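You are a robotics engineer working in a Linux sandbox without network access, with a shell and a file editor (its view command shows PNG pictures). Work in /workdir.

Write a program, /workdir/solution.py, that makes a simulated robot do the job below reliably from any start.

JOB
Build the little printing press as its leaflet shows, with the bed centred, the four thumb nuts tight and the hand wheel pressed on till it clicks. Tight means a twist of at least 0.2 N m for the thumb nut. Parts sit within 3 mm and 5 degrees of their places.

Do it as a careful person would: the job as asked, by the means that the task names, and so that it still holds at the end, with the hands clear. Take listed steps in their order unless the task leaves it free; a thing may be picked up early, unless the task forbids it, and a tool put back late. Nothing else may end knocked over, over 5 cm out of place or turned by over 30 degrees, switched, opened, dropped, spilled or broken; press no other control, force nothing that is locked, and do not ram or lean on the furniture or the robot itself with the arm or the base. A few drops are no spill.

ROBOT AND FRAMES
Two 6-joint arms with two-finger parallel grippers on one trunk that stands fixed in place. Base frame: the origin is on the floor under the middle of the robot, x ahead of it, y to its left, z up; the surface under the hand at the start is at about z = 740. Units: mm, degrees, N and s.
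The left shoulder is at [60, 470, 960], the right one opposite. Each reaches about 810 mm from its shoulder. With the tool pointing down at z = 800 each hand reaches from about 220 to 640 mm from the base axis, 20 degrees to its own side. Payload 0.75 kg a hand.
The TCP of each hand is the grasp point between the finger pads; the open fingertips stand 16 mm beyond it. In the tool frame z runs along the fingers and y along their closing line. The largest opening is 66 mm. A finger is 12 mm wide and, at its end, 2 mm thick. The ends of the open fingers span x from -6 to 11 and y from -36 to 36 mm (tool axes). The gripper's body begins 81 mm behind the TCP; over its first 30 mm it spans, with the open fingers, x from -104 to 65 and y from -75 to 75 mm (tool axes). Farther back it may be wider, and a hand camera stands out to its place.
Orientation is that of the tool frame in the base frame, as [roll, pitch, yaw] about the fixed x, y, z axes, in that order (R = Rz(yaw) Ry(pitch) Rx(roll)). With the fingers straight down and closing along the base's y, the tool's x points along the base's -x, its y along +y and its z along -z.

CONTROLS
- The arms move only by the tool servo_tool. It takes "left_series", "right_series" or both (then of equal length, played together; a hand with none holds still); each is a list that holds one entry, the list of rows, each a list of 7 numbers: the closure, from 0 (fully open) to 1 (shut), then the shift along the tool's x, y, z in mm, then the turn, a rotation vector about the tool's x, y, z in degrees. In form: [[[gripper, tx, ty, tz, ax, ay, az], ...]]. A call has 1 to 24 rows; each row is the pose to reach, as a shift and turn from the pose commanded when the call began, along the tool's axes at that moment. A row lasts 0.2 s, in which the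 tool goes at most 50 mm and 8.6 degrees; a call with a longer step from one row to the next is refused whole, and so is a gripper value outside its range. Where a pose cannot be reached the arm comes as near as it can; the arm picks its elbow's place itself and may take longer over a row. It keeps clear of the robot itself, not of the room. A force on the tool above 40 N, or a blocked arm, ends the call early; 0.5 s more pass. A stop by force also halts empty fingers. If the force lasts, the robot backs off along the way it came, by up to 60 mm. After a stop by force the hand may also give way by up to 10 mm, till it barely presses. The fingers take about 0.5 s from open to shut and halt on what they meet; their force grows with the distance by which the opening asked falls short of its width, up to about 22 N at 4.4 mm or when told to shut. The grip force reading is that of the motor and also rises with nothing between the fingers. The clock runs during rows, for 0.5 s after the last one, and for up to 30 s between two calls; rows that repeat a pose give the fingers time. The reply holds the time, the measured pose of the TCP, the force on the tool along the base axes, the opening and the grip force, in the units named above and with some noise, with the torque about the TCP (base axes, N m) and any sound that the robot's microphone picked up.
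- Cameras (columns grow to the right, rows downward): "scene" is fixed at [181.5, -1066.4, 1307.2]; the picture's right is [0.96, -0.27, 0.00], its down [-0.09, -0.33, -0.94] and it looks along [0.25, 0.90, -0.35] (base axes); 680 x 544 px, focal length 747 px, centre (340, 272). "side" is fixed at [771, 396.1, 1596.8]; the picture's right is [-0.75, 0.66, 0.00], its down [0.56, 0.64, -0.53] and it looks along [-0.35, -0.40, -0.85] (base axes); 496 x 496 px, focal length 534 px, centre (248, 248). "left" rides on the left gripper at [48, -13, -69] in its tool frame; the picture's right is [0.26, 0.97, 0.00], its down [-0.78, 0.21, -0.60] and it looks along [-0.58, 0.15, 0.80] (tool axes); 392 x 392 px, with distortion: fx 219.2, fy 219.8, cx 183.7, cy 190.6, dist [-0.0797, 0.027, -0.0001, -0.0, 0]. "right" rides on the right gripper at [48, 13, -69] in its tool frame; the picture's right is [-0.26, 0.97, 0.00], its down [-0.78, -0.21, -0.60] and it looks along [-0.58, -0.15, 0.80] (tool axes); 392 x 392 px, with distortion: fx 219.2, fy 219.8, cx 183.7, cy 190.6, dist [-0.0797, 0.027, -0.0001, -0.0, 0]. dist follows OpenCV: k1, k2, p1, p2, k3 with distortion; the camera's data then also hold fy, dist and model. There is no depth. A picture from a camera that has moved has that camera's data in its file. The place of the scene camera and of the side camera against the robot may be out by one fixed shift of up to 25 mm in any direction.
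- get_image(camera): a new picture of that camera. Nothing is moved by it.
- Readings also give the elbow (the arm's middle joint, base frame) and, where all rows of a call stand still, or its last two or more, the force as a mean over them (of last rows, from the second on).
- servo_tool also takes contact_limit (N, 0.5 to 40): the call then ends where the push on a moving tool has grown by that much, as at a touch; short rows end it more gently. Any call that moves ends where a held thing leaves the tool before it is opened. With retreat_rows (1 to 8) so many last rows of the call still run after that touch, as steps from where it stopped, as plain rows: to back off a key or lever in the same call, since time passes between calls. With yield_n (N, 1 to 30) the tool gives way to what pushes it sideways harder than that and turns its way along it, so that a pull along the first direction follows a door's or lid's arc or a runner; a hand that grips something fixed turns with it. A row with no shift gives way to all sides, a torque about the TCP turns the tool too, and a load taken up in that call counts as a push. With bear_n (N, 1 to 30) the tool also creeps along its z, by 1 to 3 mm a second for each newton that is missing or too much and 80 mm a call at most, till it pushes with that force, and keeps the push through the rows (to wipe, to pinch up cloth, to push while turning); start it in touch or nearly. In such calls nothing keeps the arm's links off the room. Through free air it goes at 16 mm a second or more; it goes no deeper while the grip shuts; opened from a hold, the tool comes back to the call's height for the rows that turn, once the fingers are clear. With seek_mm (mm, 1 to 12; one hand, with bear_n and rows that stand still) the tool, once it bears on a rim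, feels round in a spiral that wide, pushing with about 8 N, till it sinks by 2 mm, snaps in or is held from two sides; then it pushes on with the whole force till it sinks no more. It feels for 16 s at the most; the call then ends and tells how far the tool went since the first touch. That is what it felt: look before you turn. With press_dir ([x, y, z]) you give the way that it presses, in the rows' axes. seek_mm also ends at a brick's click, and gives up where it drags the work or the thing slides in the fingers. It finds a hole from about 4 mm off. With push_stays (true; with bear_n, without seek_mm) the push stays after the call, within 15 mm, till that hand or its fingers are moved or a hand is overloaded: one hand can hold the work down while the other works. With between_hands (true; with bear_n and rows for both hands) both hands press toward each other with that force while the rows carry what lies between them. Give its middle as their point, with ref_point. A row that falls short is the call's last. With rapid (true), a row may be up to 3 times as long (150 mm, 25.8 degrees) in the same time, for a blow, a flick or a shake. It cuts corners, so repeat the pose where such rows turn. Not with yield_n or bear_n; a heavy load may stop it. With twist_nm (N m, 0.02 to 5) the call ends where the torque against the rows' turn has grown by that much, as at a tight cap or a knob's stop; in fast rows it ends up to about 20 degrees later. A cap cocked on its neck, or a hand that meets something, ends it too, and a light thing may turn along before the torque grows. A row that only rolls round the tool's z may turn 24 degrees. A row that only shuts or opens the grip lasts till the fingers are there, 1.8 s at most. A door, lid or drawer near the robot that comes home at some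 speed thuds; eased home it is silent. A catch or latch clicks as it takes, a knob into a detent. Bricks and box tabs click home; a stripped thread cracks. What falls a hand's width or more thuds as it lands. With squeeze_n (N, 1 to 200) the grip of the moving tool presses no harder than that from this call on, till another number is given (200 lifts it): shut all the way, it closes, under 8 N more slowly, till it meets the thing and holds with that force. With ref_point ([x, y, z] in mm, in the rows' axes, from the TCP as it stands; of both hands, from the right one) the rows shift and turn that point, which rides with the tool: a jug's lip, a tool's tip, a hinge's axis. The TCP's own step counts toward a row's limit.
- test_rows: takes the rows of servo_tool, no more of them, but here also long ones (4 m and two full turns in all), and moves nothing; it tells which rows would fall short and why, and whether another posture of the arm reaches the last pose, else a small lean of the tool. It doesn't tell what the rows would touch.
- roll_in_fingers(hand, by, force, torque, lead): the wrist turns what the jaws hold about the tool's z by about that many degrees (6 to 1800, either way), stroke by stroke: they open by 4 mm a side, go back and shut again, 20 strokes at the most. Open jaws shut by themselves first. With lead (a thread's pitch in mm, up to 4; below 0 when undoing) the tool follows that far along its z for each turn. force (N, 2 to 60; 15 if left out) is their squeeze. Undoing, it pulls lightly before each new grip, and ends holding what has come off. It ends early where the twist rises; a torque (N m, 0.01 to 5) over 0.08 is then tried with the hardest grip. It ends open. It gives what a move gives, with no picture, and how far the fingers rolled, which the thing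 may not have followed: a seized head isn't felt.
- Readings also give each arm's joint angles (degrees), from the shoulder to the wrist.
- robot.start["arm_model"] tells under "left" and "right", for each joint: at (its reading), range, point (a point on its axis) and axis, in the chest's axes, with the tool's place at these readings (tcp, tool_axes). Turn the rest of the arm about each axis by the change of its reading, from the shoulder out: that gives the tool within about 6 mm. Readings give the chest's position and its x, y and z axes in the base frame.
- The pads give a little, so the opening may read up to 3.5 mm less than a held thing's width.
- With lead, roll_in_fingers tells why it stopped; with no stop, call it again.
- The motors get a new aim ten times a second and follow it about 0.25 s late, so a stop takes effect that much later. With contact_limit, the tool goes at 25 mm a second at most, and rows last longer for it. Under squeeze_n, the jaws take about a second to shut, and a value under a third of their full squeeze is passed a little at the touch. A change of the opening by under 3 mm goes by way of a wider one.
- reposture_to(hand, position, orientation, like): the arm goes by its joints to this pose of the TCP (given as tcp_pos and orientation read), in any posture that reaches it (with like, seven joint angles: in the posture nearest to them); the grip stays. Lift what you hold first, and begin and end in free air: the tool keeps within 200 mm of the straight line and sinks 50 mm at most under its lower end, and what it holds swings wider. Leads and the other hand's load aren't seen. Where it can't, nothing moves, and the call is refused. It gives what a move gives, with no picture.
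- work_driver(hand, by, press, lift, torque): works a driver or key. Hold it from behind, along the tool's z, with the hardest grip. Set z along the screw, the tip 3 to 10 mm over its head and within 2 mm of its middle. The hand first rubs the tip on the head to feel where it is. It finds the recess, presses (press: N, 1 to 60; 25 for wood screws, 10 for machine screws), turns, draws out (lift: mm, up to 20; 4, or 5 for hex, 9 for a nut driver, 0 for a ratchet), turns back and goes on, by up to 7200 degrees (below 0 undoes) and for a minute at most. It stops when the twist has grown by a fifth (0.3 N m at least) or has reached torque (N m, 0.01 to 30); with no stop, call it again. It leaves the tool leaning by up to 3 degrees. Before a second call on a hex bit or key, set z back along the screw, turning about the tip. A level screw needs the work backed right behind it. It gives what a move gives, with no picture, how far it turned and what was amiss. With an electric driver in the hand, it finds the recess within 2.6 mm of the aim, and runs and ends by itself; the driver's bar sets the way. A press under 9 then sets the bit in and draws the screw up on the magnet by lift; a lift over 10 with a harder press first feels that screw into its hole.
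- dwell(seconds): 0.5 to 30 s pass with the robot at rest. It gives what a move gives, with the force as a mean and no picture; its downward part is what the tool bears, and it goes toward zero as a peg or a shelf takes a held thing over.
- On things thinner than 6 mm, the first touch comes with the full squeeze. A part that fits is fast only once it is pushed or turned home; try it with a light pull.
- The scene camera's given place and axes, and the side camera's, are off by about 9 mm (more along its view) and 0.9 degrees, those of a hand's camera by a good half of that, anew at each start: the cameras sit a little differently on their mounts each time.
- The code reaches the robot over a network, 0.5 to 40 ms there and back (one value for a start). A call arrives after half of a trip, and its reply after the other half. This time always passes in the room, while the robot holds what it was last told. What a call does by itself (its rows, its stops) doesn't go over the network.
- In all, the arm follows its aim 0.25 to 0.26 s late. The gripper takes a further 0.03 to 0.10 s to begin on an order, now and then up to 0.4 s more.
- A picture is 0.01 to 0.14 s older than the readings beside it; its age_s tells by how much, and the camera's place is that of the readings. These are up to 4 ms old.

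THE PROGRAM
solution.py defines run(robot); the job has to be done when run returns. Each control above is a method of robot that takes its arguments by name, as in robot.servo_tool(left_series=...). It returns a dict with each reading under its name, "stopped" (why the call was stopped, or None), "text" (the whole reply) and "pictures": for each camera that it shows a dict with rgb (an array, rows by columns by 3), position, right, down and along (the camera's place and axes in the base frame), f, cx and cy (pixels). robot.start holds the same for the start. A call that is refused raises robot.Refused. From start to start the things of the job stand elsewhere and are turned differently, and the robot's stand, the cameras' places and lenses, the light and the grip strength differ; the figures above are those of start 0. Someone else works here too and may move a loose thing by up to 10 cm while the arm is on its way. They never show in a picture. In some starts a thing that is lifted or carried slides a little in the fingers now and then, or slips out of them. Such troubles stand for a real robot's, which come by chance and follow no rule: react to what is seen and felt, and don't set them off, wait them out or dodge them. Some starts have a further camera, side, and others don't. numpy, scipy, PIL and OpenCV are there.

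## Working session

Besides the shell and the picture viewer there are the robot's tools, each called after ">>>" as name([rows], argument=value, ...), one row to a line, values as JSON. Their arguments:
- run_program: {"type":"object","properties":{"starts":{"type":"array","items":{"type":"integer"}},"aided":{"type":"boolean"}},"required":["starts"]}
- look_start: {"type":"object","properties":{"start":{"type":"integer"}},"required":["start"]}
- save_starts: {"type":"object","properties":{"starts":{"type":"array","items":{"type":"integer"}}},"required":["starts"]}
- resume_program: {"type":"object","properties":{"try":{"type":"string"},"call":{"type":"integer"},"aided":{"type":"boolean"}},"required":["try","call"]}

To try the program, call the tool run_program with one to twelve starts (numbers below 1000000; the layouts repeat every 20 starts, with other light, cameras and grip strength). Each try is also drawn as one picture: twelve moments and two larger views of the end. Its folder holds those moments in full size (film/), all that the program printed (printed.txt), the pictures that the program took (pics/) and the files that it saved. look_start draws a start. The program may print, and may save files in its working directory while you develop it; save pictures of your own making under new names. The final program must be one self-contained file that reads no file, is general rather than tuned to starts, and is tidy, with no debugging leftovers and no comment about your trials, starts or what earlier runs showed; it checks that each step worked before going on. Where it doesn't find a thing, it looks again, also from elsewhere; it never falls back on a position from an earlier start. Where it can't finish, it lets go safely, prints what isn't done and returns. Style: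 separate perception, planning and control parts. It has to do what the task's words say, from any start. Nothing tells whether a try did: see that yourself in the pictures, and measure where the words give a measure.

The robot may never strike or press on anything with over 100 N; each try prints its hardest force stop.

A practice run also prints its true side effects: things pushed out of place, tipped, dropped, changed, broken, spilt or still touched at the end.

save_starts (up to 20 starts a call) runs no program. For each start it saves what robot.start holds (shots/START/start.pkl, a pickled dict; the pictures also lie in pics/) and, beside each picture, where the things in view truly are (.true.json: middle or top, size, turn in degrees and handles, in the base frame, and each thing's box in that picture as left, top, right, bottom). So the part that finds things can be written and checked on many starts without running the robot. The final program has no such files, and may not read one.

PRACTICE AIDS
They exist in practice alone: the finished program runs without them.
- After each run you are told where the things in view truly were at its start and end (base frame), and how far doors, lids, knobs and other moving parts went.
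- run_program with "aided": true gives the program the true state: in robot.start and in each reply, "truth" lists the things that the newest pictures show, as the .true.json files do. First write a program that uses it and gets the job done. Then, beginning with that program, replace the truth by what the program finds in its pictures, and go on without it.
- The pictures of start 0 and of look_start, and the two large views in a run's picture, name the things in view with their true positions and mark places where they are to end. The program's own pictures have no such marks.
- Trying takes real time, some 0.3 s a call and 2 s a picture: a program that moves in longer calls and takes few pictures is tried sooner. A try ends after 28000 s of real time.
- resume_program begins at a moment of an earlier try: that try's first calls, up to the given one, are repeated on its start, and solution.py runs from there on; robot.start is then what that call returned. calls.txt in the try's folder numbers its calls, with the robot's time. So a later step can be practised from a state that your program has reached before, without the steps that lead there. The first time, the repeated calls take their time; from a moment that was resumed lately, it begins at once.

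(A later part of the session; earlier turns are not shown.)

```bash
cd /workdir && cat src/b_vision.py
```

```text
# ======================================================================================================
# Perception: one picture
# ======================================================================================================

# Colours against the table's, as means and spreads of log brightness, warmth (red against blue) and tint.
PALETTE = {
    "table": ((0, 0, 0), (0.14, 0.03, 0.014)),
    "shade": ((-0.5, 0.03, 0), (0.35, 0.05, 0.025)),
    "cream": ((0.1, -0.01, -0.036), (0.18, 0.035, 0.014)),
    "white": ((0.42, -0.14, -0.027), (0.18, 0.045, 0.02)),
    "grey": ((-0.25, -0.22, -0.04), (0.26, 0.055, 0.025)),
    "black": ((-1.05, -0.19, -0.03), (0.36, 0.075, 0.04)),
    "brown": ((-0.72, -0.13, 0.075), (0.22, 0.055, 0.035)),
    "green": ((-0.6, -0.14, -0.4), (0.35, 0.08, 0.12)),
    "red": ((-0.55, -0.12, 0.82), (0.4, 0.09, 0.22)),
    "yellow": ((-0.5, 0.75, -0.14), (0.4, 0.22, 0.09)),
}
NEUTRAL = ("black", "grey", "steel", "white", "cream")
TONES = np.array([[1 / 3, 1 / 3, 1 / 3], [0, 1, -1], [1, -1.4, 0.4]], np.float32)
CONTRASTS = np.array([[1 / 3, 1 / 3, 1 / 3], [0, 0.8, -0.8], [1, -1.4, 0.4]], np.float32)


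def blurred(image, sigma):
    return cv2.GaussianBlur(image, (0, 0), sigma)


def sample(image, places):
    places = places.astype(np.float32)
    return cv2.remap(image, places[..., 0], places[..., 1], cv2.INTER_LINEAR, borderMode=cv2.BORDER_REPLICATE)


def camera_pose(picture):
    axes = np.array([picture[name] for name in ("right", "down", "along")]).T
    return pose(picture["position"], Rotation.from_matrix(axes).as_matrix())


def coloured(rows, colour):
    """Which rows of an outline bound the colour. Those with little trust are on bare steel."""
    return (rows[:, 10] > 0) & ((rows[:, 9] > 0.35) | (colour == "steel"))


class View:
    """A hand camera's picture, and the fitting of drawings to it. Poses here are in the camera's frame."""

    def __init__(self, picture):
        self.up = camera_pose(picture)[2, :3]
        self.rgb = picture["rgb"].astype(np.float32)
        self.size = self.rgb.shape[0]
        self.focal, self.centre = np.array([picture["f"], picture["fy"]]), np.array([picture["cx"], picture["cy"]])
        self.bend = picture["dist"][:2]
        self.contrasts = blurred(self.rgb, 0.7) @ CONTRASTS.T
        self.colours, self.ridges = {}, {}
        self.random = np.random.default_rng(0)

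    def pixels(self, points):
        flat = points[..., :2] / np.maximum(points[..., 2:], 1)
        square = np.minimum((flat ** 2).sum(-1, keepdims=True), 3)
        return self.centre + self.focal * flat * (1 + square * (self.bend[0] + square * self.bend[1]))

    def rays(self, pixels):
        rays = np.concatenate([(pixels - self.centre) / self.focal, np.ones_like(pixels[..., :1])], -1)
        for _ in range(4):
            rays[..., :2] += (pixels - self.pixels(rays)) / self.focal
        return rays

    def ground(self, camera, level):
        """Where the rays through every fourth pixel meet a level plane."""
        rays = self.rays(np.stack(np.meshgrid(*[np.arange(1.5, self.size, 4)] * 2), -1)) @ camera[:3, :3].T
        return camera[:3, 3] + rays * (camera[2, 3] - level) / np.maximum(-rays[..., 2:], 1e-3)

    def shows(self, points):
        pixels = self.pixels(points)
        return (points[:, 2] > 10) & (pixels > 4).all(1) & (pixels < (self.size - 5, self.size - 18)).all(1)

    def classify(self, table):
        """Works out how likely each pixel has each colour, given the grid's cells that should show bare table."""
        tones = np.log(blurred(self.rgb, 1.0) + 8) @ TONES.T
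        coarse = cv2.resize(tones, table.shape, interpolation=cv2.INTER_AREA)
        usual = local = np.median(coarse[table] if table.sum() > 50 else coarse.reshape(-1, 3), 0)
        for spreads in ((0.5, 0.06, 0.025), (0.2, 0.05, 0.015)):
            weight = table * np.exp(-0.5 * (((coarse - local) / spreads) ** 2).sum(-1))
            local = (blurred(coarse * weight[..., None], 9) + 0.003 * usual) / (blurred(weight, 9)[..., None] + 0.003)
        self.tones = tones - cv2.resize(local.astype(np.float32), tones.shape[:2])
        odds = {name: (1 + (((self.tones - np.float32(mean)) / np.float32(spread)) ** 2).sum(-1) / 8) ** -5.5
                / np.float32(np.prod(spread)) for name, (mean, spread) in PALETTE.items()}
        total = sum(odds.values()) + 0.05
        self.colours = {(name, 0): value / total for name, value in odds.items()}
        self.colours["steel", 0] = self.colours["white", 0] + self.colours["grey", 0]
        self.colours["dark", 0] = np.maximum(-self.tones[..., 0] / 0.9, -self.tones[..., 1] / 0.16).clip(0, 1)

    def colour(self, name, blur):
        if (name, blur) not in self.colours:
            self.colours[name, blur] = blurred(self.colours[name, 0], blur)
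        return self.colours[name, blur]

    def trace(self, rows, frame):
        """Each outline point's pixel, outward normal, length per mm, and motion for a nudge of the frame."""
        points = apply(frame, rows[:, :3])
        pixels = self.pixels(points)
        slopes = np.stack([(self.pixels(points + 0.01 * axis) - pixels) * 100 for axis in frame[:3, :3].T], -1)
        along, outward = np.einsum("nij,nj->ni", slopes, rows[:, 3:6]), np.einsum("nij,nj->ni", slopes, rows[:, 6:9])
        normals = unit(along)[:, ::-1] * (1, -1)
        normals *= np.where((normals * outward).sum(1, keepdims=True) < 0, -1, 1)
        motion = np.concatenate([slopes, np.cross(rows[:, None, :3], slopes) * RAD], -1)
        return pixels, normals, np.linalg.norm(along, axis=1), motion

    def match(self, colour, pixels, normals, weights, blur):
        """How well outlines (one in each row of pixels) have the colour inside and not outside, up to 1."""
        image, depth = self.colour(colour, blur), (0.8 + blur) * normals
        return (sample(image, pixels - depth) - sample(image, pixels + depth)).clip(-1, 1) @ (weights / weights.sum())

    def creases(self, blur):
        """How near each pixel is to a clear edge, for six directions across it: six pictures, one under the other."""
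        if blur not in self.ridges:
            if blur == 1:
                slopes = [cv2.Sobel(self.contrasts, -1, dx, 1 - dx) / (4 * self.contrasts[..., :1] + 60) for dx in (1, 0)]
                sizes = [np.linalg.norm(np.cos(a) * slopes[0] + np.sin(a) * slopes[1], axis=2)
                         for a in np.float32(np.arange(6) * np.pi / 6)]
                tops = cv2.dilate(np.max(sizes, 0), np.ones((5, 5)))
                self.ridges[1] = np.vstack([size ** 2 / (size ** 2 + 0.5 * tops ** 2 + 0.05 ** 2) * 1.5 for size in sizes])
            else:
                self.ridges[blur] = blurred(self.creases(1), 0.8 * blur) * blur ** 0.6
        return self.ridges[blur]

    def agreement(self, rows, colour, pixels, normals, lengths, blur):
        """How well outlines (one in each row of pixels) lie on edges and round their colour."""
        weights, rim = lengths * rows[:, 9], coloured(rows, colour)
        score = self.match(colour, pixels[:, rim], normals[rim], weights[rim], blur) if rim.any() else 0
        if blur <= 4:
            sheets = np.round(np.arctan2(normals[:, 1], normals[:, 0]) * 6 / np.pi) % 6
            places = pixels.clip(0, self.size - 1) + np.outer(sheets, (0, self.size))
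            score = 0.15 * blur * score + sample(self.creases(blur), places) @ (weights / weights.sum())
        return score

    def search(self, rows, colour, frame, cov):
        """The nudge, among those that cov allows, that lays the outline best on the picture."""
        rows = rows[::len(rows) // 130 + 1]
        if len(rows) < 10:
            return np.zeros(6)
        pixels, normals, lengths, motion = self.trace(rows, frame)
        values, vectors = np.linalg.eigh(cov)
        root = vectors * np.sqrt(values.clip(0))
        _, sizes, ways = np.linalg.svd(motion.reshape(-1, 6) @ root / np.sqrt(len(rows)), full_matrices=False)
        root, sizes = root @ ways[sizes > 0.5].T, sizes[sizes > 0.5]
        best = np.zeros((1, len(sizes)))
        for blur, stride in ((8, 12), (4, 6), (2, 3), (2, 2), (1, 1.5), (1, 0.7)):
            if len(sizes) and stride < max(sizes[0] * 1.3, 1):
                spread = np.minimum(1.3, (1e3 if len(best) == 1 else stride) / sizes)
                count = min(200 * len(sizes), 700) // len(best)
                draws = np.repeat(best, count, 0) + self.random.normal(size=(count * len(best), len(sizes))) * spread
                draws = np.vstack([np.zeros(len(sizes)), best, draws])
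                moved = pixels + (draws @ (motion @ root).reshape(-1, len(sizes)).T).reshape(len(draws), -1, 2)
                score = self.agreement(rows, colour, moved, normals, lengths, blur) - 0.003 * (draws ** 2).sum(1)
                best = draws[np.argsort(-score)[:8]]
        return root @ best[0]

    def edges(self, pixels, normals, reach):
        """How far along each normal the nearest clear edge lies, and its contrast."""
        steps = np.arange(-reach - 1, reach + 1.01, 0.5)
        places = pixels[:, None] + steps[:, None] * normals[:, None]
        profile = sum(sample(self.contrasts, places + k * normals[:, None, ::-1] * (1, -1)) for k in (-1, 0, 1)) / 3
        slope, steps = np.linalg.norm(profile[:, 2:] - profile[:, :-2], axis=2), steps[2:-2]
        before, here, after = slope[:, :-2], slope[:, 1:-1], slope[:, 2:]
        peaks = here * (here >= before) * (here > after)
        chosen = np.arange(len(pixels)), np.argmax(peaks * np.exp(-0.5 * (steps / reach) ** 2), 1)
        fine = 0.25 * (before - after)[chosen] / np.minimum((before - 2 * here + after)[chosen], -1e-6)
        return steps[chosen[1]] + fine.clip(-0.5, 0.5), peaks[chosen] / (profile[..., 0].mean(1) + 15)

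    def fit(self, visible, colour, frame, cov, spacing=2.5):
        """Fits the outline that visible(frame) gives, starting from the frame and within cov."""
        rows, _ = visible(frame)
        step = self.search(rows, colour, frame, cov)
        rows, share = visible(nudged(frame, step))
        if np.linalg.norm(step[3:]) > 4:
            step += self.search(rows, colour, nudged(frame, step), cov / 4)
            rows, share = visible(nudged(frame, step))
        if len(rows) < 12:
            return None
        faint = 0.012 if colour == "cream" else 0.025
        for reach in (4, 3, 2.5, 2, 2):
            pixels, normals, lengths, motion = self.trace(rows, nudged(frame, step))
            gaps, contrast = self.edges(pixels, normals, reach)
            slopes = np.einsum("ni,nij->nj", normals, motion)
            worth = rows[:, 9] * np.minimum(lengths * spacing / 4, 1.5)
            weights = worth * (contrast / faint / 4 - 0.2).clip(0, 1) / (1 + (gaps * 4 / reach) ** 2) / 0.35 ** 2
            info, pull = slopes.T @ (slopes * weights[:, None]), slopes.T @ (weights * (gaps + slopes @ step))
            step = cov @ np.linalg.solve(np.eye(6) + info @ cov, pull)
        rim, found = worth * rows[:, 10] + 1e-9, (np.abs(gaps) < 1.1) & (contrast > faint)
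        likeness = max(self.match(colour, pixels[None], normals, rim * coloured(rows, colour) + 1e-9, blur)[0] for blur in (1, 2))
        likeness *= 1.3 if colour == "steel" else 1
        bias = 0.08 + 0.0008 * np.linalg.norm(apply(frame, rows[:, :3].mean(0)))
        radius = max(rows[:, :3].std(0).max() * 1.7, 8)
        temper = np.eye(6) + info * np.repeat([bias, bias / radius / RAD], 3) ** 2
        return Fit(nudged(frame, step), np.linalg.solve(temper, info), np.linalg.solve(temper, pull - info @ step),
                   rim @ found / rim.sum(), likeness, share, 4 * rim.sum(), worth @ (2 * found - 1))


class Fit(collections.namedtuple("Fit", "frame info rest support likeness share length merit")):
    """A fitted outline: info and rest are the normal equations for a further nudge of its frame. Support is the
    part of it that lies on edges, likeness how well its colour ends there, share how much shows (length pixels),
    and merit what the picture confirms of all its lines, less what it does not."""

    def pull(self, expected):
        return self.rest + self.info @ offset(expected, self.frame)

    def convincing(self, margin=0.0):
        return self.support > 0.58 + margin * (1.4 - 1.5 * self.likeness) and self.likeness > 0.2 + margin / 2


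# ======================================================================================================
# Perception: the scene
# ======================================================================================================

WORK_LOW, WORK_HIGH = np.array([150.0, -370]), np.array([715.0, 520])
ORDER = ("base", "clamp", "spacer", "saddle", "rest", "wheel", "black roller", "nut", "bed", "silver roller")


def spreads(*values):
    return np.diag(np.square(values, dtype=float))


def upright_spreads(frame, *values):
    """Spreads along and about the base axes, as the covariance of a frame's own nudge."""
    turn = carried(pose(axes=frame[:3, :3]))
    return turn @ spreads(*values) @ turn.T


def on_table(places, beyond=0):
    return (places[..., :2] > WORK_LOW - beyond).all(-1) & (places[..., :2] < WORK_HIGH + beyond).all(-1)


class Thing:
    """A part, with its pose in whatever holds it: the table (None), the base, or a hand (by its name)."""

    def __init__(self, kind, slot):
        self.kind, self.shape, self.slot = kind, SHAPES[kind], slot
        self.holder, self.local = None, np.eye(4)
        self.fit = None         # in the newest picture
        self.lost = False

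    def __repr__(self):
        return self.kind


class Scene:
    """A Kalman filter over the poses of all things and the errors of both arms."""

    def __init__(self, start):
        self.linkages = {hand: Linkage(start, hand) for hand in HANDS}
        self.slots = {hand: np.arange(Linkage.SIZE) + i * Linkage.SIZE for i, hand in enumerate(HANDS)}
        self.mounts, self.looked, self.bends = {}, {}, {}
        for hand in HANDS:
            self.mounts[hand] = inverse(read_pose(start, hand)) @ camera_pose(start["pictures"][hand])
            self.looked[hand] = self.linkages[hand].angles
        self.cov = spreads(*np.tile(Linkage.SPREAD, 2))
        self.things, self.stands = [], []
        self.hints = []         # kinds and places at which a closer look may pay
        self.finger_looks = dict.fromkeys(HANDS, 0)

    def find(self, kind):
        return [thing for thing in self.things if thing.kind == kind]

    def present(self):
        """The things whose place is known."""
        return [thing for thing in self.things if not thing.lost and not getattr(thing.holder, "lost", False)]

    def riders(self, holder):
        return [thing for thing in self.things if thing.holder is holder]

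    def frame(self, item):
        """Where a thing, a hand's tool or the room (None) is."""
        if item is None:
            return np.eye(4)
        if item in HANDS:
            return self.linkages[item].true_tool(self.linkages[item].angles)
< truncated lines 278-294 >
...f.gain(item.holder)
            gain[:, item.slot] += np.eye(6)
        return gain

    def camera_gain(self, hand, seen):
        """The nudge of a frame that rides with the camera at the pose seen."""
        gain = carried(self.mount(hand)) @ self.gain(hand)
        gain[:, self.slots[hand][Linkage.MOUNT]] += np.eye(6)
        return carried(seen) @ gain

    def update(self, gain, info, pull):
        across = self.cov @ gain.T
        weight = across @ np.linalg.inv(np.eye(6) + info @ gain @ across)
        change = weight @ pull
        self.cov -= weight @ info @ across.T
        self.cov = (self.cov + self.cov.T) / 2
        for hand in HANDS:
            self.linkages[hand].errors += change[self.slots[hand]]
        for thing in self.things:
            thing.local = nudged(thing.local, change[thing.slot])

    def loosen(self, thing, cov):
        self.cov[np.ix_(thing.slot, thing.slot)] += cov

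    def put(self, thing, holder, local, cov):
        """Forgets what was known of a thing's pose and sets it anew."""
        thing.holder, thing.local, thing.lost = holder, local, False
        self.cov[thing.slot], self.cov[:, thing.slot] = 0, 0
        self.loosen(thing, cov)

    def hand_over(self, thing, holder):
        """Keeps a thing where it is and lets it ride with another holder from now on."""
        local = inverse(self.frame(holder)) @ self.frame(thing)
        change = np.eye(len(self.cov))
        change[thing.slot] = self.gain(thing) - carried(local) @ self.gain(holder)
        self.cov = change @ self.cov @ change.T
        thing.holder, thing.local = holder, local

    def add(self, kind):
        thing = Thing(kind, np.arange(6) + len(self.cov))
        self.cov = np.pad(self.cov, (0, 6))
        self.things.append(thing)
        return thing

    def observe(self, hand, picture, doubted=None):
        """Takes in a picture. doubted maps things to what their covariance may have grown by."""
        linkage = self.linkages[hand]
        linkage.angles = linkage.solve(camera_pose(picture) @ inverse(self.mounts[hand]), linkage.angles, true=False)
        self.forget_play(hand)
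        view, doubted = View(picture), doubted or {}
        view.classify(self.bare_table(view, hand))
        if self.finger_looks[hand] < 4 and self.linkages[hand].width > 30 and all(thing.holder != hand for thing in self.things):
            self.fit_fingers(view, hand)
        for thing in self.things:
            thing.fit = None
        for thing in sorted(self.things, key=lambda t: (t.holder != hand, t in doubted, ORDER.index(t.kind))):
            self.track(view, hand, thing, doubted.get(thing))
        self.discover(view, hand)
        return view

    def forget_play(self, hand):
        """The part of the arm's error that changes with its posture fades as it moves."""
        kept = np.exp(-np.linalg.norm(self.linkages[hand].angles - self.looked[hand]) / 25)
        slots = self.slots[hand][Linkage.PLAY]
        self.cov[slots] *= kept
        self.cov[:, slots] *= kept
        self.cov[slots, slots] += (1 - kept ** 2) * Linkage.SPREAD[Linkage.PLAY] ** 2
        self.linkages[hand].errors[Linkage.PLAY] *= kept
        self.looked[hand] = self.linkages[hand].angles

    def fit_fingers(self, view, hand):
        rows = finger_outline(self.linkages[hand].width)

        def visible(frame):
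            return rows[view.shows(apply(frame, rows[:, :3]))], 1.0

        seen = inverse(self.mount(hand))
        gain = self.gain(hand) - self.camera_gain(hand, seen)
        fit = view.fit(visible, "dark", seen, gain @ self.cov @ gain.T + spreads(0.3, 0.3, 0.3, 0, 0, 0))
        if fit and fit.support > 0.72:
            self.update(gain, fit.info / 2, fit.pull(seen) / 2)
            self.finger_looks[hand] += 1

    def screens(self, hand, besides=None, colours=None):
        """What can stand in the camera's way: solids, the way into their frame, and a safety margin."""
        camera = self.camera(hand)
        return [(finger_solids(self.linkages[hand].width), self.mount(hand), 1.2)] + [
            (thing.shape.solids, inverse(self.frame(thing)) @ camera, 0.8)
            for thing in self.present() if thing is not besides and (colours is None or thing.shape.colour in colours)]

    def bare_table(self, view, hand, beyond=0, colours=None):
        """The cells of the picture's grid that look at the table and at no known thing (of these colours)."""
        camera = self.camera(hand)
        places = view.ground(camera, TABLE)
        points = apply(inverse(camera), places.reshape(-1, 3))
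        bare = on_table(places, beyond).ravel() & view.shows(points)
        bare[bare] = ~hidden(points[bare], self.screens(hand, None, colours), 2)
        return bare.reshape(places.shape[:2])

    @staticmethod
    def visibility(view, shape, screens, riders=()):
        """A function that gives, for a frame, the rows of the shape's outline that show and their share of it."""
        def visible(frame):
            rows = shape.outline(frame, view.up)
            rows = rows[~hidden(apply(frame, rows[:, :3]), [(shape.solids, inverse(frame), -0.4)])]
            points = apply(frame, rows[:, :3])
            shown = view.shows(points)
            own = [(rider.shape.solids, inverse(frame @ rider.local), 0.8) for rider in riders]
            shown[shown] = ~hidden(points[shown], screens + own)
            return rows[shown], rows[shown, 9].sum() / (rows[:, 9].sum() + 1e-9)
        return visible

    def track(self, view, hand, thing, doubt):
        seen = inverse(self.camera(hand)) @ self.frame(thing)
        distance = np.linalg.norm(seen[:3, 3])
        if thing not in self.present() or distance > 520 or not view.shows(apply(seen, thing.shape.edges[:, :3])).any():
            return
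        gain = self.gain(thing) - self.camera_gain(hand, seen)
        expected = gain @ self.cov @ gain.T
        if doubt is None and thing.holder is None:
            doubt = upright_spreads(thing.local, 2, 2, 0, 0, 0, 2)
        visible = self.visibility(view, thing.shape, self.screens(hand, thing))
        fit = view.fit(visible, thing.shape.colour, seen, 1.5 * expected + (0 if doubt is None else doubt),
                       thing.shape.step)
        if fit is None or fit.length < 25:
            return
        if not fit.convincing():
            plain = fit.share > 0.7 or thing.kind == "base" and fit.length > 200
            thing.lost = thing.holder is None and plain and distance < 380 and not fit.convincing(-0.1)
            return
        pull = fit.pull(seen)
        surprise = pull @ np.linalg.lstsq(fit.info + fit.info @ expected @ fit.info, pull, rcond=1e-9)[0]
        if surprise > 25:
            if doubt is None or fit.share < 0.4:
                return
            self.loosen(thing, doubt * 4)
        self.update(gain, fit.info, pull)
        thing.fit = fit

    def discover(self, view, hand):
        """Looks for the things that are not known or not where they were."""
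        if "base" in self.missing():
            self.seek_base(view, hand)
        for kinds in (["wheel"], ORDER[1:]):
            found = [(kind, self.examine(view, hand, kind, ray))
                     for kind in kinds if kind in self.missing() for ray in self.patches(view, hand, kind)]
            for kind, fit in sorted((f for f in found if f[1]), key=lambda f: -f[1].support - f[1].likeness):
                near = np.linalg.norm(fit.frame[:3, 3]) < 240 or len(LIES[kind]) == 1 or not self.strayed(kind)
                if near and fit.share > 0.7 and fit.convincing(0.14):
                    self.adopt(hand, kind, fit)
                elif fit.support > 0.5 and fit.likeness > 0.3 and self.vacant(kind, self.camera(hand) @ fit.frame):
                    self.hints.append((kind, (self.camera(hand) @ fit.frame)[:3, 3]))
        self.hints = [hint for hint in self.hints if hint[0] in self.missing()]

    def strayed(self, kind):
        return [thing for thing in self.find(kind) if thing.lost]

    def missing(self):
        return [kind for kind in ORDER if sum(not thing.lost for thing in self.find(kind)) < COUNTS[kind]]

    def seek_base(self, view, hand):
        """Lays the base's square over the picture's green, as seen from above, and fits it from there."""
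        camera, shape, trials = self.camera(hand), SHAPES["base"], []
        places = view.ground(camera, TABLE + PLATE)
        votes = 2 * view.colour("green", 1) - view.colour("table", 1) - view.colour("shade", 1)
        votes = cv2.resize(votes, places.shape[:2], interpolation=cv2.INTER_AREA)[on_table(places)]
        before = next((heading(base.local[:3, 0]) for base in self.find("base")), -90)
        riders = [rider for base in self.find("base") for rider in self.riders(base)]
        for axes in (rot(Z * (before + turn)) for turn in range(-44, 45, 4)):
            sums = np.histogram2d(*(places[on_table(places)] @ axes)[:, :2].T, np.arange(-902, 902, 4), weights=votes)[0]
            sums = cv2.boxFilter(sums, -1, (41, 41), normalize=False)
            cell = np.argwhere(sums > sums.max() - 0.5).mean(0)
            trials.append((sums.max(), pose(axes @ (*(4 * cell - 900), TABLE), axes)))
        score, frame = max(trials, key=lambda trial: trial[0])
        fit = score > 150 and view.fit(self.visibility(view, shape, self.screens(hand), riders), shape.colour,
                                       inverse(camera) @ frame, spreads(6, 6, 3, 2, 2, 4), shape.step)
        if fit and fit.convincing(0.14) and np.linalg.eigvalsh(fit.info[np.ix_((0, 1, 5), (0, 1, 5))])[0] > 1:
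            self.adopt(hand, "base", fit)

    def patches(self, view, hand, kind):
        """Rays, in base axes, to where the picture has much of a kind's colour and nothing known accounts for it."""
        camera, colour = self.camera(hand), SHAPES[kind].colour
        alike = NEUTRAL if colour in NEUTRAL else (colour,)
        bare = self.bare_table(view, hand, 30, alike if self.strayed(kind) else None).astype(np.float32)
        image = blurred(view.colour(colour, 1) * cv2.resize(bare, (view.size,) * 2), 12 if kind == "bed" else 4)
        peaks = np.argwhere((image >= cv2.dilate(image, np.ones((21, 21)))) & (image > 0.3))
        rays = []
        for row, column in sorted(peaks, key=lambda p: -image[p[0], p[1]])[:6]:
            ray = camera[:3, :3] @ view.rays(np.array([[column, row]], float))[0]
            ray *= (TABLE + 20 - camera[2, 3]) / min(ray[2], -1e-3)
            if np.linalg.norm(ray) < 470 and all(np.linalg.norm(ray - other) > 25 for other in rays):
                rays.append(ray)
        return rays

    def examine(self, view, hand, kind, ray):
        """The best fit of a kind of thing along a ray. One that has strayed may lie in any way, and on other things."""
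        camera, shape, strayed = self.camera(hand), SHAPES[kind], self.strayed(kind)
        visible, fits = self.visibility(view, shape, self.screens(hand)), []
        for lie in LIES[kind] if strayed else [AXES]:
            score, seen = self.rough_match(view, camera, kind, lie, resting_height(kind, lie) if strayed else STANDING[kind], ray)
            if score > 0.12:
                gain = self.camera_gain(hand, seen)
                slack = upright_spreads(lie, *((4, 4, 7, 5, 5, 5) if strayed else (3, 3, 2, 1, 1, 5)))
                fits.append(view.fit(visible, shape.colour, seen, slack + gain @ self.cov @ gain.T / 2, shape.step))
        return max(filter(None, fits), key=lambda fit: fit.merit, default=None)

    @staticmethod
    def rough_match(view, camera, kind, lie, height, ray):
        """Tries a part that lies one way in all turns and at all places near a ray; gives the best score and frame."""
        shape, trials = SHAPES[kind], []
        corners = shape.solids[0].corners @ lie.T
        place = camera[:3, 3] + ray * (TABLE + height + 0.5 * corners[:, 2].max() - camera[2, 3]) / ray[2]
        shifts = np.array(list(itertools.product(np.linspace(-1, 1, 11), np.linspace(-1, 1, 15), [0])))
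        shifts = (shifts * (np.ptp(corners, axis=0) * 0.4 + 4)) @ lie
        for yaw in range(96, 270, 12) if np.ptp(np.ptp(corners[:, :2], axis=0)) > 1 else [0]:
            seen = inverse(camera) @ pose((*place[:2], TABLE + height), rot(Z * yaw) @ lie)
            rows = shape.outline(seen, view.up)
            rows = rows[coloured(rows, shape.colour)]
            rows = rows[::len(rows) // 60 + 1]
            _, normals, lengths, _ = view.trace(rows, seen)
            scores = view.match(shape.colour, view.pixels(apply(seen, rows[:, :3] + shifts[:, None])), normals,
                                lengths * rows[:, 9].clip(0.4, 1), 2)
            trials.append((scores.max(), seen @ pose(shifts[scores.argmax()])))
        return max(trials, key=lambda trial: trial[0])

    def vacant(self, kind, frame):
        """Whether a part could be at this frame: on the table, and not inside a known thing."""
        core = apply(frame, SHAPES[kind].solids[0].corners * np.array([0.6, 0.3, 0])[:, None, None]).reshape(-1, 3)
        return on_table(frame[:3, 3]) and all(thing.shape.solids[0].distance(apply(inverse(self.frame(thing)), core)).min() > 0
                                              for thing in self.present())

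    def adopt(self, hand, kind, fit):
        """Takes a fitted thing into the scene, as lying on the table unless the fit says otherwise."""
        camera, strayed = self.camera(hand), self.strayed(kind)
        frame = camera @ fit.frame
        lie = max(LIES[kind], key=lambda axes: axes[2] @ frame[2, :3])
        height, ray = resting_height(kind, lie) if strayed else STANDING[kind], frame[:3, 3] - camera[:3, 3]
        tilt = np.cross(frame[:3, :3] @ lie[2], Z) / RAD
        slack = (1.5 if kind in ROUND else 0.2) * np.ones(3)
        if strayed and kind != "base" and (kind in ROUND or np.linalg.norm(tilt) > 6 or frame[2, 3] > TABLE + height + 6):
            slack = (3, 4, 4)
        else:
            frame = pose(frame[:3, 3] + ray * (TABLE + height - frame[2, 3]) / ray[2], rot(tilt) @ frame[:3, :3])
        if kind not in self.missing() or not self.vacant(kind, frame):
            return
        thing = min(strayed, key=lambda t: np.linalg.norm(t.local[:3, 3] - frame[:3, 3])) if strayed else self.add(kind)
        if kind in ROUND and not strayed:
            self.stands.append(frame[:3, 3])
        self.put(thing, None, frame, upright_spreads(frame, 40, 40, *slack, 20))
        seen = inverse(camera) @ frame
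        self.update(self.gain(thing) - self.camera_gain(hand, seen), fit.info, fit.pull(seen))
        thing.fit = fit


def hidden(points, screens, extra=0.0):
    """Which points, in the camera's frame, lie behind any of the screens."""
    result = np.zeros(len(points), bool)
    for solids, way, margin in screens:
        inner = apply(way, points)
        for solid in solids:
            result |= solid.blocks(way[:3, 3], inner, margin + extra)
    return result
```

```bash
cd /workdir && sed -n 272,298p src/b_vision.py && cat src/c_plan.py src/d_arm.py
```

```text
    def frame(self, item):
        """Where a thing, a hand's tool or the room (None) is."""
        if item is None:
            return np.eye(4)
        if item in HANDS:
            return self.linkages[item].true_tool(self.linkages[item].angles)
        return self.frame(item.holder) @ item.local

    def mount(self, hand):
        return nudged(self.mounts[hand], self.linkages[hand].errors[Linkage.MOUNT])

    def camera(self, hand):
        return self.frame(hand) @ self.mount(hand)

    def gain(self, item):
        """The nudge of an item's frame for a change of the filter's state."""
        gain = np.zeros((6, len(self.cov)))
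        if item in HANDS:
            if item not in self.bends or self.bends[item][0] is not self.linkages[item].angles:
                self.bends[item] = self.linkages[item].angles, self.linkages[item].sensitivity(self.linkages[item].angles)
            gain[:, self.slots[item]] = self.bends[item][1]
        elif item is not None:
            gain = carried(item.local) @ self.gain(item.holder)
            gain[:, item.slot] += np.eye(6)
        return gain

    def camera_gain(self, hand, seen):


# ======================================================================================================
# Planning
# ======================================================================================================

SIDE = {"left": 1, "right": -1}
STRETCH = 596.0                         # the wrist's greatest useful distance from its shoulder
PALM = [cuboid((-28, -75, -135), (28, 75, -81)), cuboid((-104, -25, -135), (0, 25, -81)),
        cuboid((-45, -45, -250), (45, 45, -135))]
CAMERA = cuboid((-21, -21, -24), (21, 21, 1))
PLATFORM = Shape("black", 10).box((-100, -600, TABLE), (148, 600, 868))       # the robot's own stand

# How a kind is held: its width between the pads, the room at each side on taking and on leaving it, and the
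# fingertips' height in it.
Hold = collections.namedtuple("Hold", "width room ease tip")
HOLDS = {"saddle": Hold(20, 8, 5, 1), "spacer": Hold(20, 8, 5, 11), "clamp": Hold(20, 8, 5, 1.5),
         "rest": Hold(20, 8, 5, 5), "nut": Hold(26, 7, 5, -2.5), "bed": Hold(58, 4, 1.7, -2.6),
         "wheel": Hold(55, 5.5, 5, -4), "black roller": Hold(32, 5, 4, -5), "silver roller": Hold(32, 5, 3.5, -4)}

Plan = collections.namedtuple("Plan", "cost grasp pick_turn place_turn")


@functools.cache
def symmetries(kind):
    """The turns that leave a kind of part as it is."""
    if kind == "nut":
        return [pose(axes=rot(Z * turn)) for turn in range(0, 360, 15)]
    flips = (0,) if kind in ("silver roller", "wheel") else (0, 180)
    rolls = range(0, 360, 6) if kind in ROUND else (0,)
    return [pose(axes=rot(Z * flip) @ rot(Y * roll)) for flip in flips for roll in rolls]


def grasps(kind):
    """Tool poses in a part's frame, each with a cost: the pads close along the part's x."""
    shifts = {"bed": (-5,), "black roller": (0, -8, 8, -14, 14), "silver roller": (0, -8, 8, -14, 14)}
    yaws = (90, -90) if kind in ("silver roller", "wheel") else (90,)
    for yaw, pitch, shift in itertools.product(yaws, (0, 8, 16, 24, 32, 40, 48, -10, -20), shifts.get(kind, (0,))):
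        axes = downward(yaw, pitch)
        tip = np.array([0, shift, HOLDS[kind].tip + 4 * abs(np.sin(pitch * RAD))])
        yield abs(pitch) / 16 + abs(shift) / 15, pose(tip - axes @ (TIP * (kind != "nut" or pitch != 0, 1, 1)), axes)


def exit_way(tool):
    """The way by which open fingers leave a part: upward, but never along their closing line."""
    return unit(Z - tool[2, 1] * tool[:3, 1])


class Planner:
    """Finds reachable, collision-free poses and routes in the scene as it is believed to be."""

    def __init__(self, scene):
        self.scene = scene

    def obstacles(self, *besides):
        """Each standing thing's body, the way into its frame, and points on it."""
        result = [(PLATFORM.body, np.eye(4), PLATFORM.skeleton)]
        for thing in self.scene.things:
            if thing not in besides and thing.holder not in HANDS:
                frame = self.scene.frame(thing)
                result.append((thing.shape.body, inverse(frame), apply(frame, thing.shape.skeleton)))
        return result

    def gripper(self, hand, width, load=None):
        extra = [Solid(apply(load.local, solid.corners)) for solid in load.shape.solids] if load else []
        return Body(finger_solids(width) + PALM + [Solid(apply(self.scene.mounts[hand], CAMERA.corners))] + extra)

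    @staticmethod
    def gap(body, tool, obstacles):
        """The least distance between a body that rides with the tool and the obstacles, and its lowest point."""
        corners, way, least = apply(tool, body.corners), inverse(tool), 30.0
        low, high = corners.min(0) - least, corners.max(0) + least
        for solid, into, points in obstacles:
            points = points[(points > low).all(1) & (points < high).all(1)]
            if len(points):
                least = min(least, body.distance(apply(way, points)), solid.distance(apply(into, corners)))
        return least, corners[:, 2].min()

    def posture(self, hand, tool):
        """Joint readings, well within their limits and with the wrist unflipped, for a pose of the tool, or None."""
        linkage = self.scene.linkages[hand]
        if linkage.stretch(tool) > STRETCH + 6:
            return None
        bearing = heading(apply(tool, linkage.wrist) - linkage.shoulder)
        yaw = wrapped(heading(np.cross(tool[:3, 1], Z)) - bearing)
        for roll in (0, 75, -75):
            angles = linkage.solve(tool, [-SIDE[hand] * bearing, 25, 85, roll, 50, SIDE[hand] * yaw])
            if angles is not None:
                angles = wrapped(angles)
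                inside = np.abs(angles - linkage.limits.mean(1)) < np.ptp(linkage.limits, axis=1) / 2 - 5
                if inside.all() and abs(angles[3]) < 120 and angles[4] > 15:
                    return angles
        return None

    def strain(self, hand, tool):
        """A quick guess at how awkward a pose is for the arm."""
        linkage = self.scene.linkages[hand]
        stretch = linkage.stretch(tool)
        if not 200 < stretch < STRETCH or tool[2, 2] > -0.45:
            return np.inf
        outward = unit((tool[:3, 3] - linkage.shoulder) * (1, 1, 0))
        twist = wrapped(heading(np.cross(tool[:3, 1], Z)) - heading(outward))
        lean = np.linalg.norm(tool[:2, 2]) + abs(np.cross(tool[:3, 2], outward)[2])
        return (max(stretch - 545, 0) / 28) ** 2 + (twist / 90) ** 2 + lean

    def best_turn(self, hand, frame, grasp, kind, room, obstacles, floor, bound):
        """Of the tool poses that hold a part at this frame by this grasp: the least cost below bound, and its turn."""
        body, best = self.gripper(hand, HOLDS[kind].width + 2 * room), (bound, None)
        options = sorted(((self.strain(hand, frame @ turn @ grasp), turn) for turn in symmetries(kind)),
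                         key=lambda option: option[0])
        for strain, turn in options:
            if strain >= best[0]:
                break
            tool, cost = frame @ turn @ grasp, strain
            for rise in (0, 15, 35, 60, 85):
                gap, low = self.gap(body, shifted(tool, exit_way(tool) * rise), obstacles)
                cost = max(cost, strain + (max(11 - gap, 0) / 3) ** 2) if gap > 0 and low > floor else np.inf
                if cost >= best[0]:
                    break
            if cost < best[0] and self.posture(hand, tool) is not None:
                best = cost, turn
        return best

    def transfer(self, hand, thing, goal, upright=False):
        """The best grasp for taking a thing from where it is to the goal, or None."""
        obstacles, frame, best = self.obstacles(thing), self.scene.frame(thing), Plan(30, None, None, None)
        floor = TABLE + (4.5 if thing.kind in ROUND and frame[2, 3] > TABLE + 18.5 else 1.5)
        for cost, grasp in sorted(grasps(thing.kind), key=lambda option: option[0]):
            if cost > (0 if upright else best.cost):
                break
            pick = self.best_turn(hand, frame, grasp, thing.kind, HOLDS[thing.kind].room, obstacles, floor, best.cost - cost)
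            if pick[1] is not None:
                place = self.best_turn(hand, goal, grasp, thing.kind, HOLDS[thing.kind].ease, obstacles, TABLE + 1.5, best.cost - cost - pick[0])
                if place[1] is not None:
                    best = Plan(cost + pick[0] + place[0], grasp, pick[1], place[1])
        return None if best.grasp is None else best

    def within_reach(self, hand, tool):
        """The pose, drawn toward the shoulder if it is too far from it."""
        linkage = self.scene.linkages[hand]
        inward = unit((linkage.shoulder - apply(tool, linkage.wrist)) * (1, 1, 0))
        while linkage.stretch(tool) > STRETCH and tool[2, 3] < 1200:
            tool = shifted(tool, 3 * inward)
        return tool

    def route(self, hand, target, load=None, lowest=TABLE):
        """Joint-space waypoints that go up, across as low as is safe, and down to the target."""
        linkage, obstacles = self.scene.linkages[hand], self.obstacles()
        body, ends = self.gripper(hand, linkage.width, load), (self.scene.frame(hand), self.within_reach(hand, target))
        goal = self.posture(hand, ends[1])
        if goal is None:
            raise Trouble(f"the {hand} arm cannot reach {target[:3, 3].round()}")
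        margin = 20 if np.linalg.norm(ends[0][:2, 3] - ends[1][:2, 3]) > 30 else 8
        for level in np.arange(max(lowest, min(end[2, 3] for end in ends)), 1060, 12):
            lifted = [self.within_reach(hand, shifted(end, Z * max(level - end[2, 3], 0))) for end in ends]
            knots = [linkage.solve(tool, near) for tool, near in zip(lifted, (linkage.angles, goal))]
            if knots[0] is None or knots[1] is None:
                continue
            count = int(np.abs(knots[1] - knots[0]).max() / 2.5) + 2
            checks = (self.gap(body, linkage.true_tool(angles), obstacles) for angles in np.linspace(*knots, count))
            if all(gap > margin and low > TABLE + margin + 5 for gap, low in checks):
                return self.leg(linkage, ends[0], lifted[0], linkage.angles)[1:] + self.leg(linkage, lifted[1], ends[1], goal)
        raise Trouble(f"the {hand} arm has no free way to {target[:3, 3].round()}")

    @staticmethod
    def leg(linkage, start, end, near):
        count = int(np.linalg.norm(end[:3, 3] - start[:3, 3]) / 30) + 2
        knots = [linkage.solve(pose(place, start[:3, :3]), near) for place in np.linspace(start[:3, 3], end[:3, 3], count)]
        return [knot for knot in knots if knot is not None]

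    def free_places(self, hand, thing, wish, avoid=()):
        """Frames on bare table where a thing could stand with room for the fingers, the most wished-for first."""
        points = np.vstack([points[::3, :2] for _, _, points in self.obstacles(thing)] + list(avoid))
        shoulder, options = self.scene.linkages[hand].shoulder, []
        half = np.abs(thing.shape.skeleton[:, :2]).max(0)
        for x, y in itertools.product(range(245, 560, 15), range(-320, 441, 15)):
            outward = np.array([x, y]) - shoulder[:2]
            if 260 < np.linalg.norm(outward) < 545:
                axes = rot(Z * (heading(outward) / 2 - 90))
                room = np.linalg.norm((np.abs((points - (x, y)) @ axes[:2, :2]) - half).clip(0), axis=1).min()
                if room > 22:
                    cost = np.linalg.norm(np.subtract((x, y), wish)) + 6 * max(50 - room, 0)
                    options.append((cost, pose((x, y, TABLE + STANDING[thing.kind]), axes)))
        return [frame for _, frame in sorted(options, key=lambda option: option[0])]

    def in_the_way(self, frames, shape, margin, *besides):
        """The loose things that a shape would come near as it passes through these frames."""
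        def near(thing):
            points = apply(self.scene.frame(thing), thing.shape.skeleton * (1, 1, 0))
            return any(shape.solids[0].distance(apply(inverse(frame), points) * (1, 1, 0)).min() < margin for frame in frames)
        return [thing for thing in self.scene.things if thing not in besides and thing.holder is None and near(thing)]


# ======================================================================================================
# Control: the arms
# ======================================================================================================

class Dropped(Trouble):
    """What a hand held has left it."""


class Rig:
    """Both arms: it plays their commands as rows, and every reply updates both."""

    def __init__(self, robot, linkages):
        self.robot, self.reply = robot, robot.start
        self.arms = {hand: Arm(self, linkages[hand]) for hand in HANDS}

    def call(self, control, **arguments):
        self.reply = getattr(self.robot, control)(**arguments)
        for arm in self.arms.values():
            arm.linkage.read(self.reply)
        return self.reply

    def play(self, commands, **options):
        """Plays each given arm's commanded joint angles, all in step; returns why they stopped, if they did."""
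        arms = list(commands)
        steps, i = list(np.stack([[arm.command, *commands[arm]] for arm in arms], 1)), 1
        while i < len(steps):
            if max(arm.span(a, b) for arm, a, b in zip(arms, steps[i - 1], steps[i])) > 46:
                steps.insert(i, (steps[i - 1] + steps[i]) / 2)
            else:
                i += 1
        for first in range(1, len(steps), 24):
            batch = np.array(steps[first:first + 24])
            reply = self.call("servo_tool", **options,
                              **{arm.hand + "_series": [arm.rows(batch[:, i])] for i, arm in enumerate(arms)})
            for arm, command in zip(arms, batch[-1]):
                arm.command = command
                if "commanded pose is now" in reply["text"] or arm.hand + " hand out of reach" in reply["text"]:
                    arm.command, arm.sense = arm.angles, np.zeros(6)
            if "left the tool" in (reply["stopped"] or ""):
                raise Dropped("a part slipped out of the fingers")
            if reply["stopped"] or "hand out of reach" in reply["text"]:
                return reply["stopped"] or "out of reach"
        return None


class Arm:
    """Moves a soft arm in joint space, leading each joint by the play that its friction leaves."""

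    PLAY = np.array([0.2, 0.82, 0.33, 0.18, 0.18, 0.15])         # a command leads its joint by this much either way,
    DRIFT = np.array([0.06, 0.2, 0.33, 0.26, 0.23, 0.21])        # about a bias that changes with the posture
    JERK = np.array([0.04, 0.1, 0.08, 0.05, 0.04, 0.04])

    def __init__(self, rig, linkage):
        self.rig, self.linkage, self.hand = rig, linkage, linkage.hand
        self.command = self.angles
        self.bias, self.doubt = np.array([0, -0.45, 0, 0, 0, 0]), self.DRIFT ** 2
        self.sense = np.zeros(6)
        self.closure = 0.0

    @property
    def angles(self):
        return self.linkage.angles

    @property
    def tool(self):
        return self.linkage.true_tool(self.angles)

    def span(self, start, end):
        """The length of a move between two postures, with turns counted as lengths."""
        change = offset(self.linkage.links(start)[0], self.linkage.links(end)[0])
        return max(np.linalg.norm(change[:3]), 5.5 * np.linalg.norm(change[3:]))

    def rows(self, commands):
        origin = self.linkage.links(self.command)[0]
        return [[self.closure, *offset(origin, self.linkage.links(command)[0]).tolist()] for command in commands]

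    def reach(self, target, near=None):
        angles = self.linkage.solve(target, self.angles if near is None else near)
        if angles is None:
            raise Trouble(f"the {self.hand} arm cannot reach {target[:3, 3].round()}")
        return angles

    def lead(self, path):
        """The commands that draw the joints through these readings; a joint is not reversed for a trifle."""
        here, command, commands = self.angles, self.command, []
        for goal in path:
            moving = np.abs(goal - here) > np.where((goal - here) * self.sense < 0, 1.5 * self.JERK, 0.025)
            self.sense = np.where(moving, np.sign(goal - here), self.sense)
            command = np.where(moving, goal + self.bias + self.sense * self.PLAY, command)
            here = np.where(moving, goal, here)
            commands.append(command)
        return commands

    def follow(self, path, free=True, **options):
        """Goes through these readings. In free air, what the joints fall short by corrects their bias."""
        before, commands = self.angles, self.lead(path)
        moved = (np.array(commands) != self.command).any(0)
        stopped = self.rig.play({self: commands}, **options)
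        self.doubt = self.doubt + self.DRIFT ** 2 * min(np.linalg.norm(self.angles - before) / 60 + 0.06, 1)
        if free and not stopped:
            stuck = np.abs(self.angles - before) < 0.05
            short = self.command - self.angles - self.bias - self.sense * self.PLAY + stuck * self.sense * self.JERK
            gain = moved * self.doubt / (self.doubt + 0.15 ** 2)
            self.bias = (self.bias + gain * short.clip(-0.8, 0.8)).clip(-2, 2)
            self.doubt = self.doubt * (1 - gain)
        return stopped

    def sweep(self, waypoints, speed=30.0):
        """Goes through joint-space waypoints, easing in and out."""
        knots = np.array([self.angles, *waypoints])
        marks = np.cumsum([0] + [self.span(a, b) + 1e-6 for a, b in zip(knots, knots[1:])])
        count = int(marks[-1] / speed) + 3
        pace = np.minimum(np.arange(1, count + 1), np.arange(count, 0, -1)).clip(None, 2.5) ** 1.5
        stations = np.cumsum(pace) / pace.sum() * marks[-1]
        stopped = self.follow(np.array([np.interp(stations, marks, joint) for joint in knots.T]).T)
        if stopped:
            raise Trouble(f"the {self.hand} arm was stopped on its way: {stopped}")

    def through(self, targets):
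        path = [self.angles]
        for target in targets:
            path.append(self.reach(target, path[-1]))
        return path[1:]

    def line(self, target, step=10.0, free=True, **options):
        """Goes straight to a pose of the true tool."""
        start, count = self.tool, int(self.span(self.angles, self.reach(target)) / step) + 1
        poses = [nudged(start, share * offset(start, target)) for share in np.linspace(0, 1, count + 1)[1:]]
        return self.follow(self.through(poses), free, **options)

    def settle(self, target, slack, point=(0, 0, 0), tries=4):
        """Trims the joints that help most till a point of the tool is within slack (base axes) of its aim."""
        weights = 1 / np.array(slack, float)
        for attempt in range(tries + 1):
            tool = self.tool
            miss = weights * np.r_[apply(target, point) - apply(tool, point), rotvec(target @ inverse(tool))]
            if np.abs(miss).max() < 1 or attempt == tries:
                return np.abs(miss).max()
            effect = self.linkage.jacobian(self.angles)
            effect[:3] += np.cross(effect[3:].T, tool[:3, :3] @ point).T * RAD
            effect *= weights[:, None]
            choices = []
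            for used in list(itertools.product((0, 1), repeat=6))[1:]:
                step = np.linalg.lstsq(effect * used, miss, rcond=1e-9)[0]
                risk = self.JERK * used * np.where(step * self.sense > 0, 1, 2)
                choices.append((((miss - effect @ step) ** 2).sum() + ((effect * risk) ** 2).sum(), tuple(step)))
            if self.follow([self.angles + min(choices)[1]]):
                return np.inf

    def grip(self, width, **options):
        self.closure = float(np.clip(1 - width / OPENING, 0, 1))
        return self.rig.play({self: [self.command]}, **options)
```

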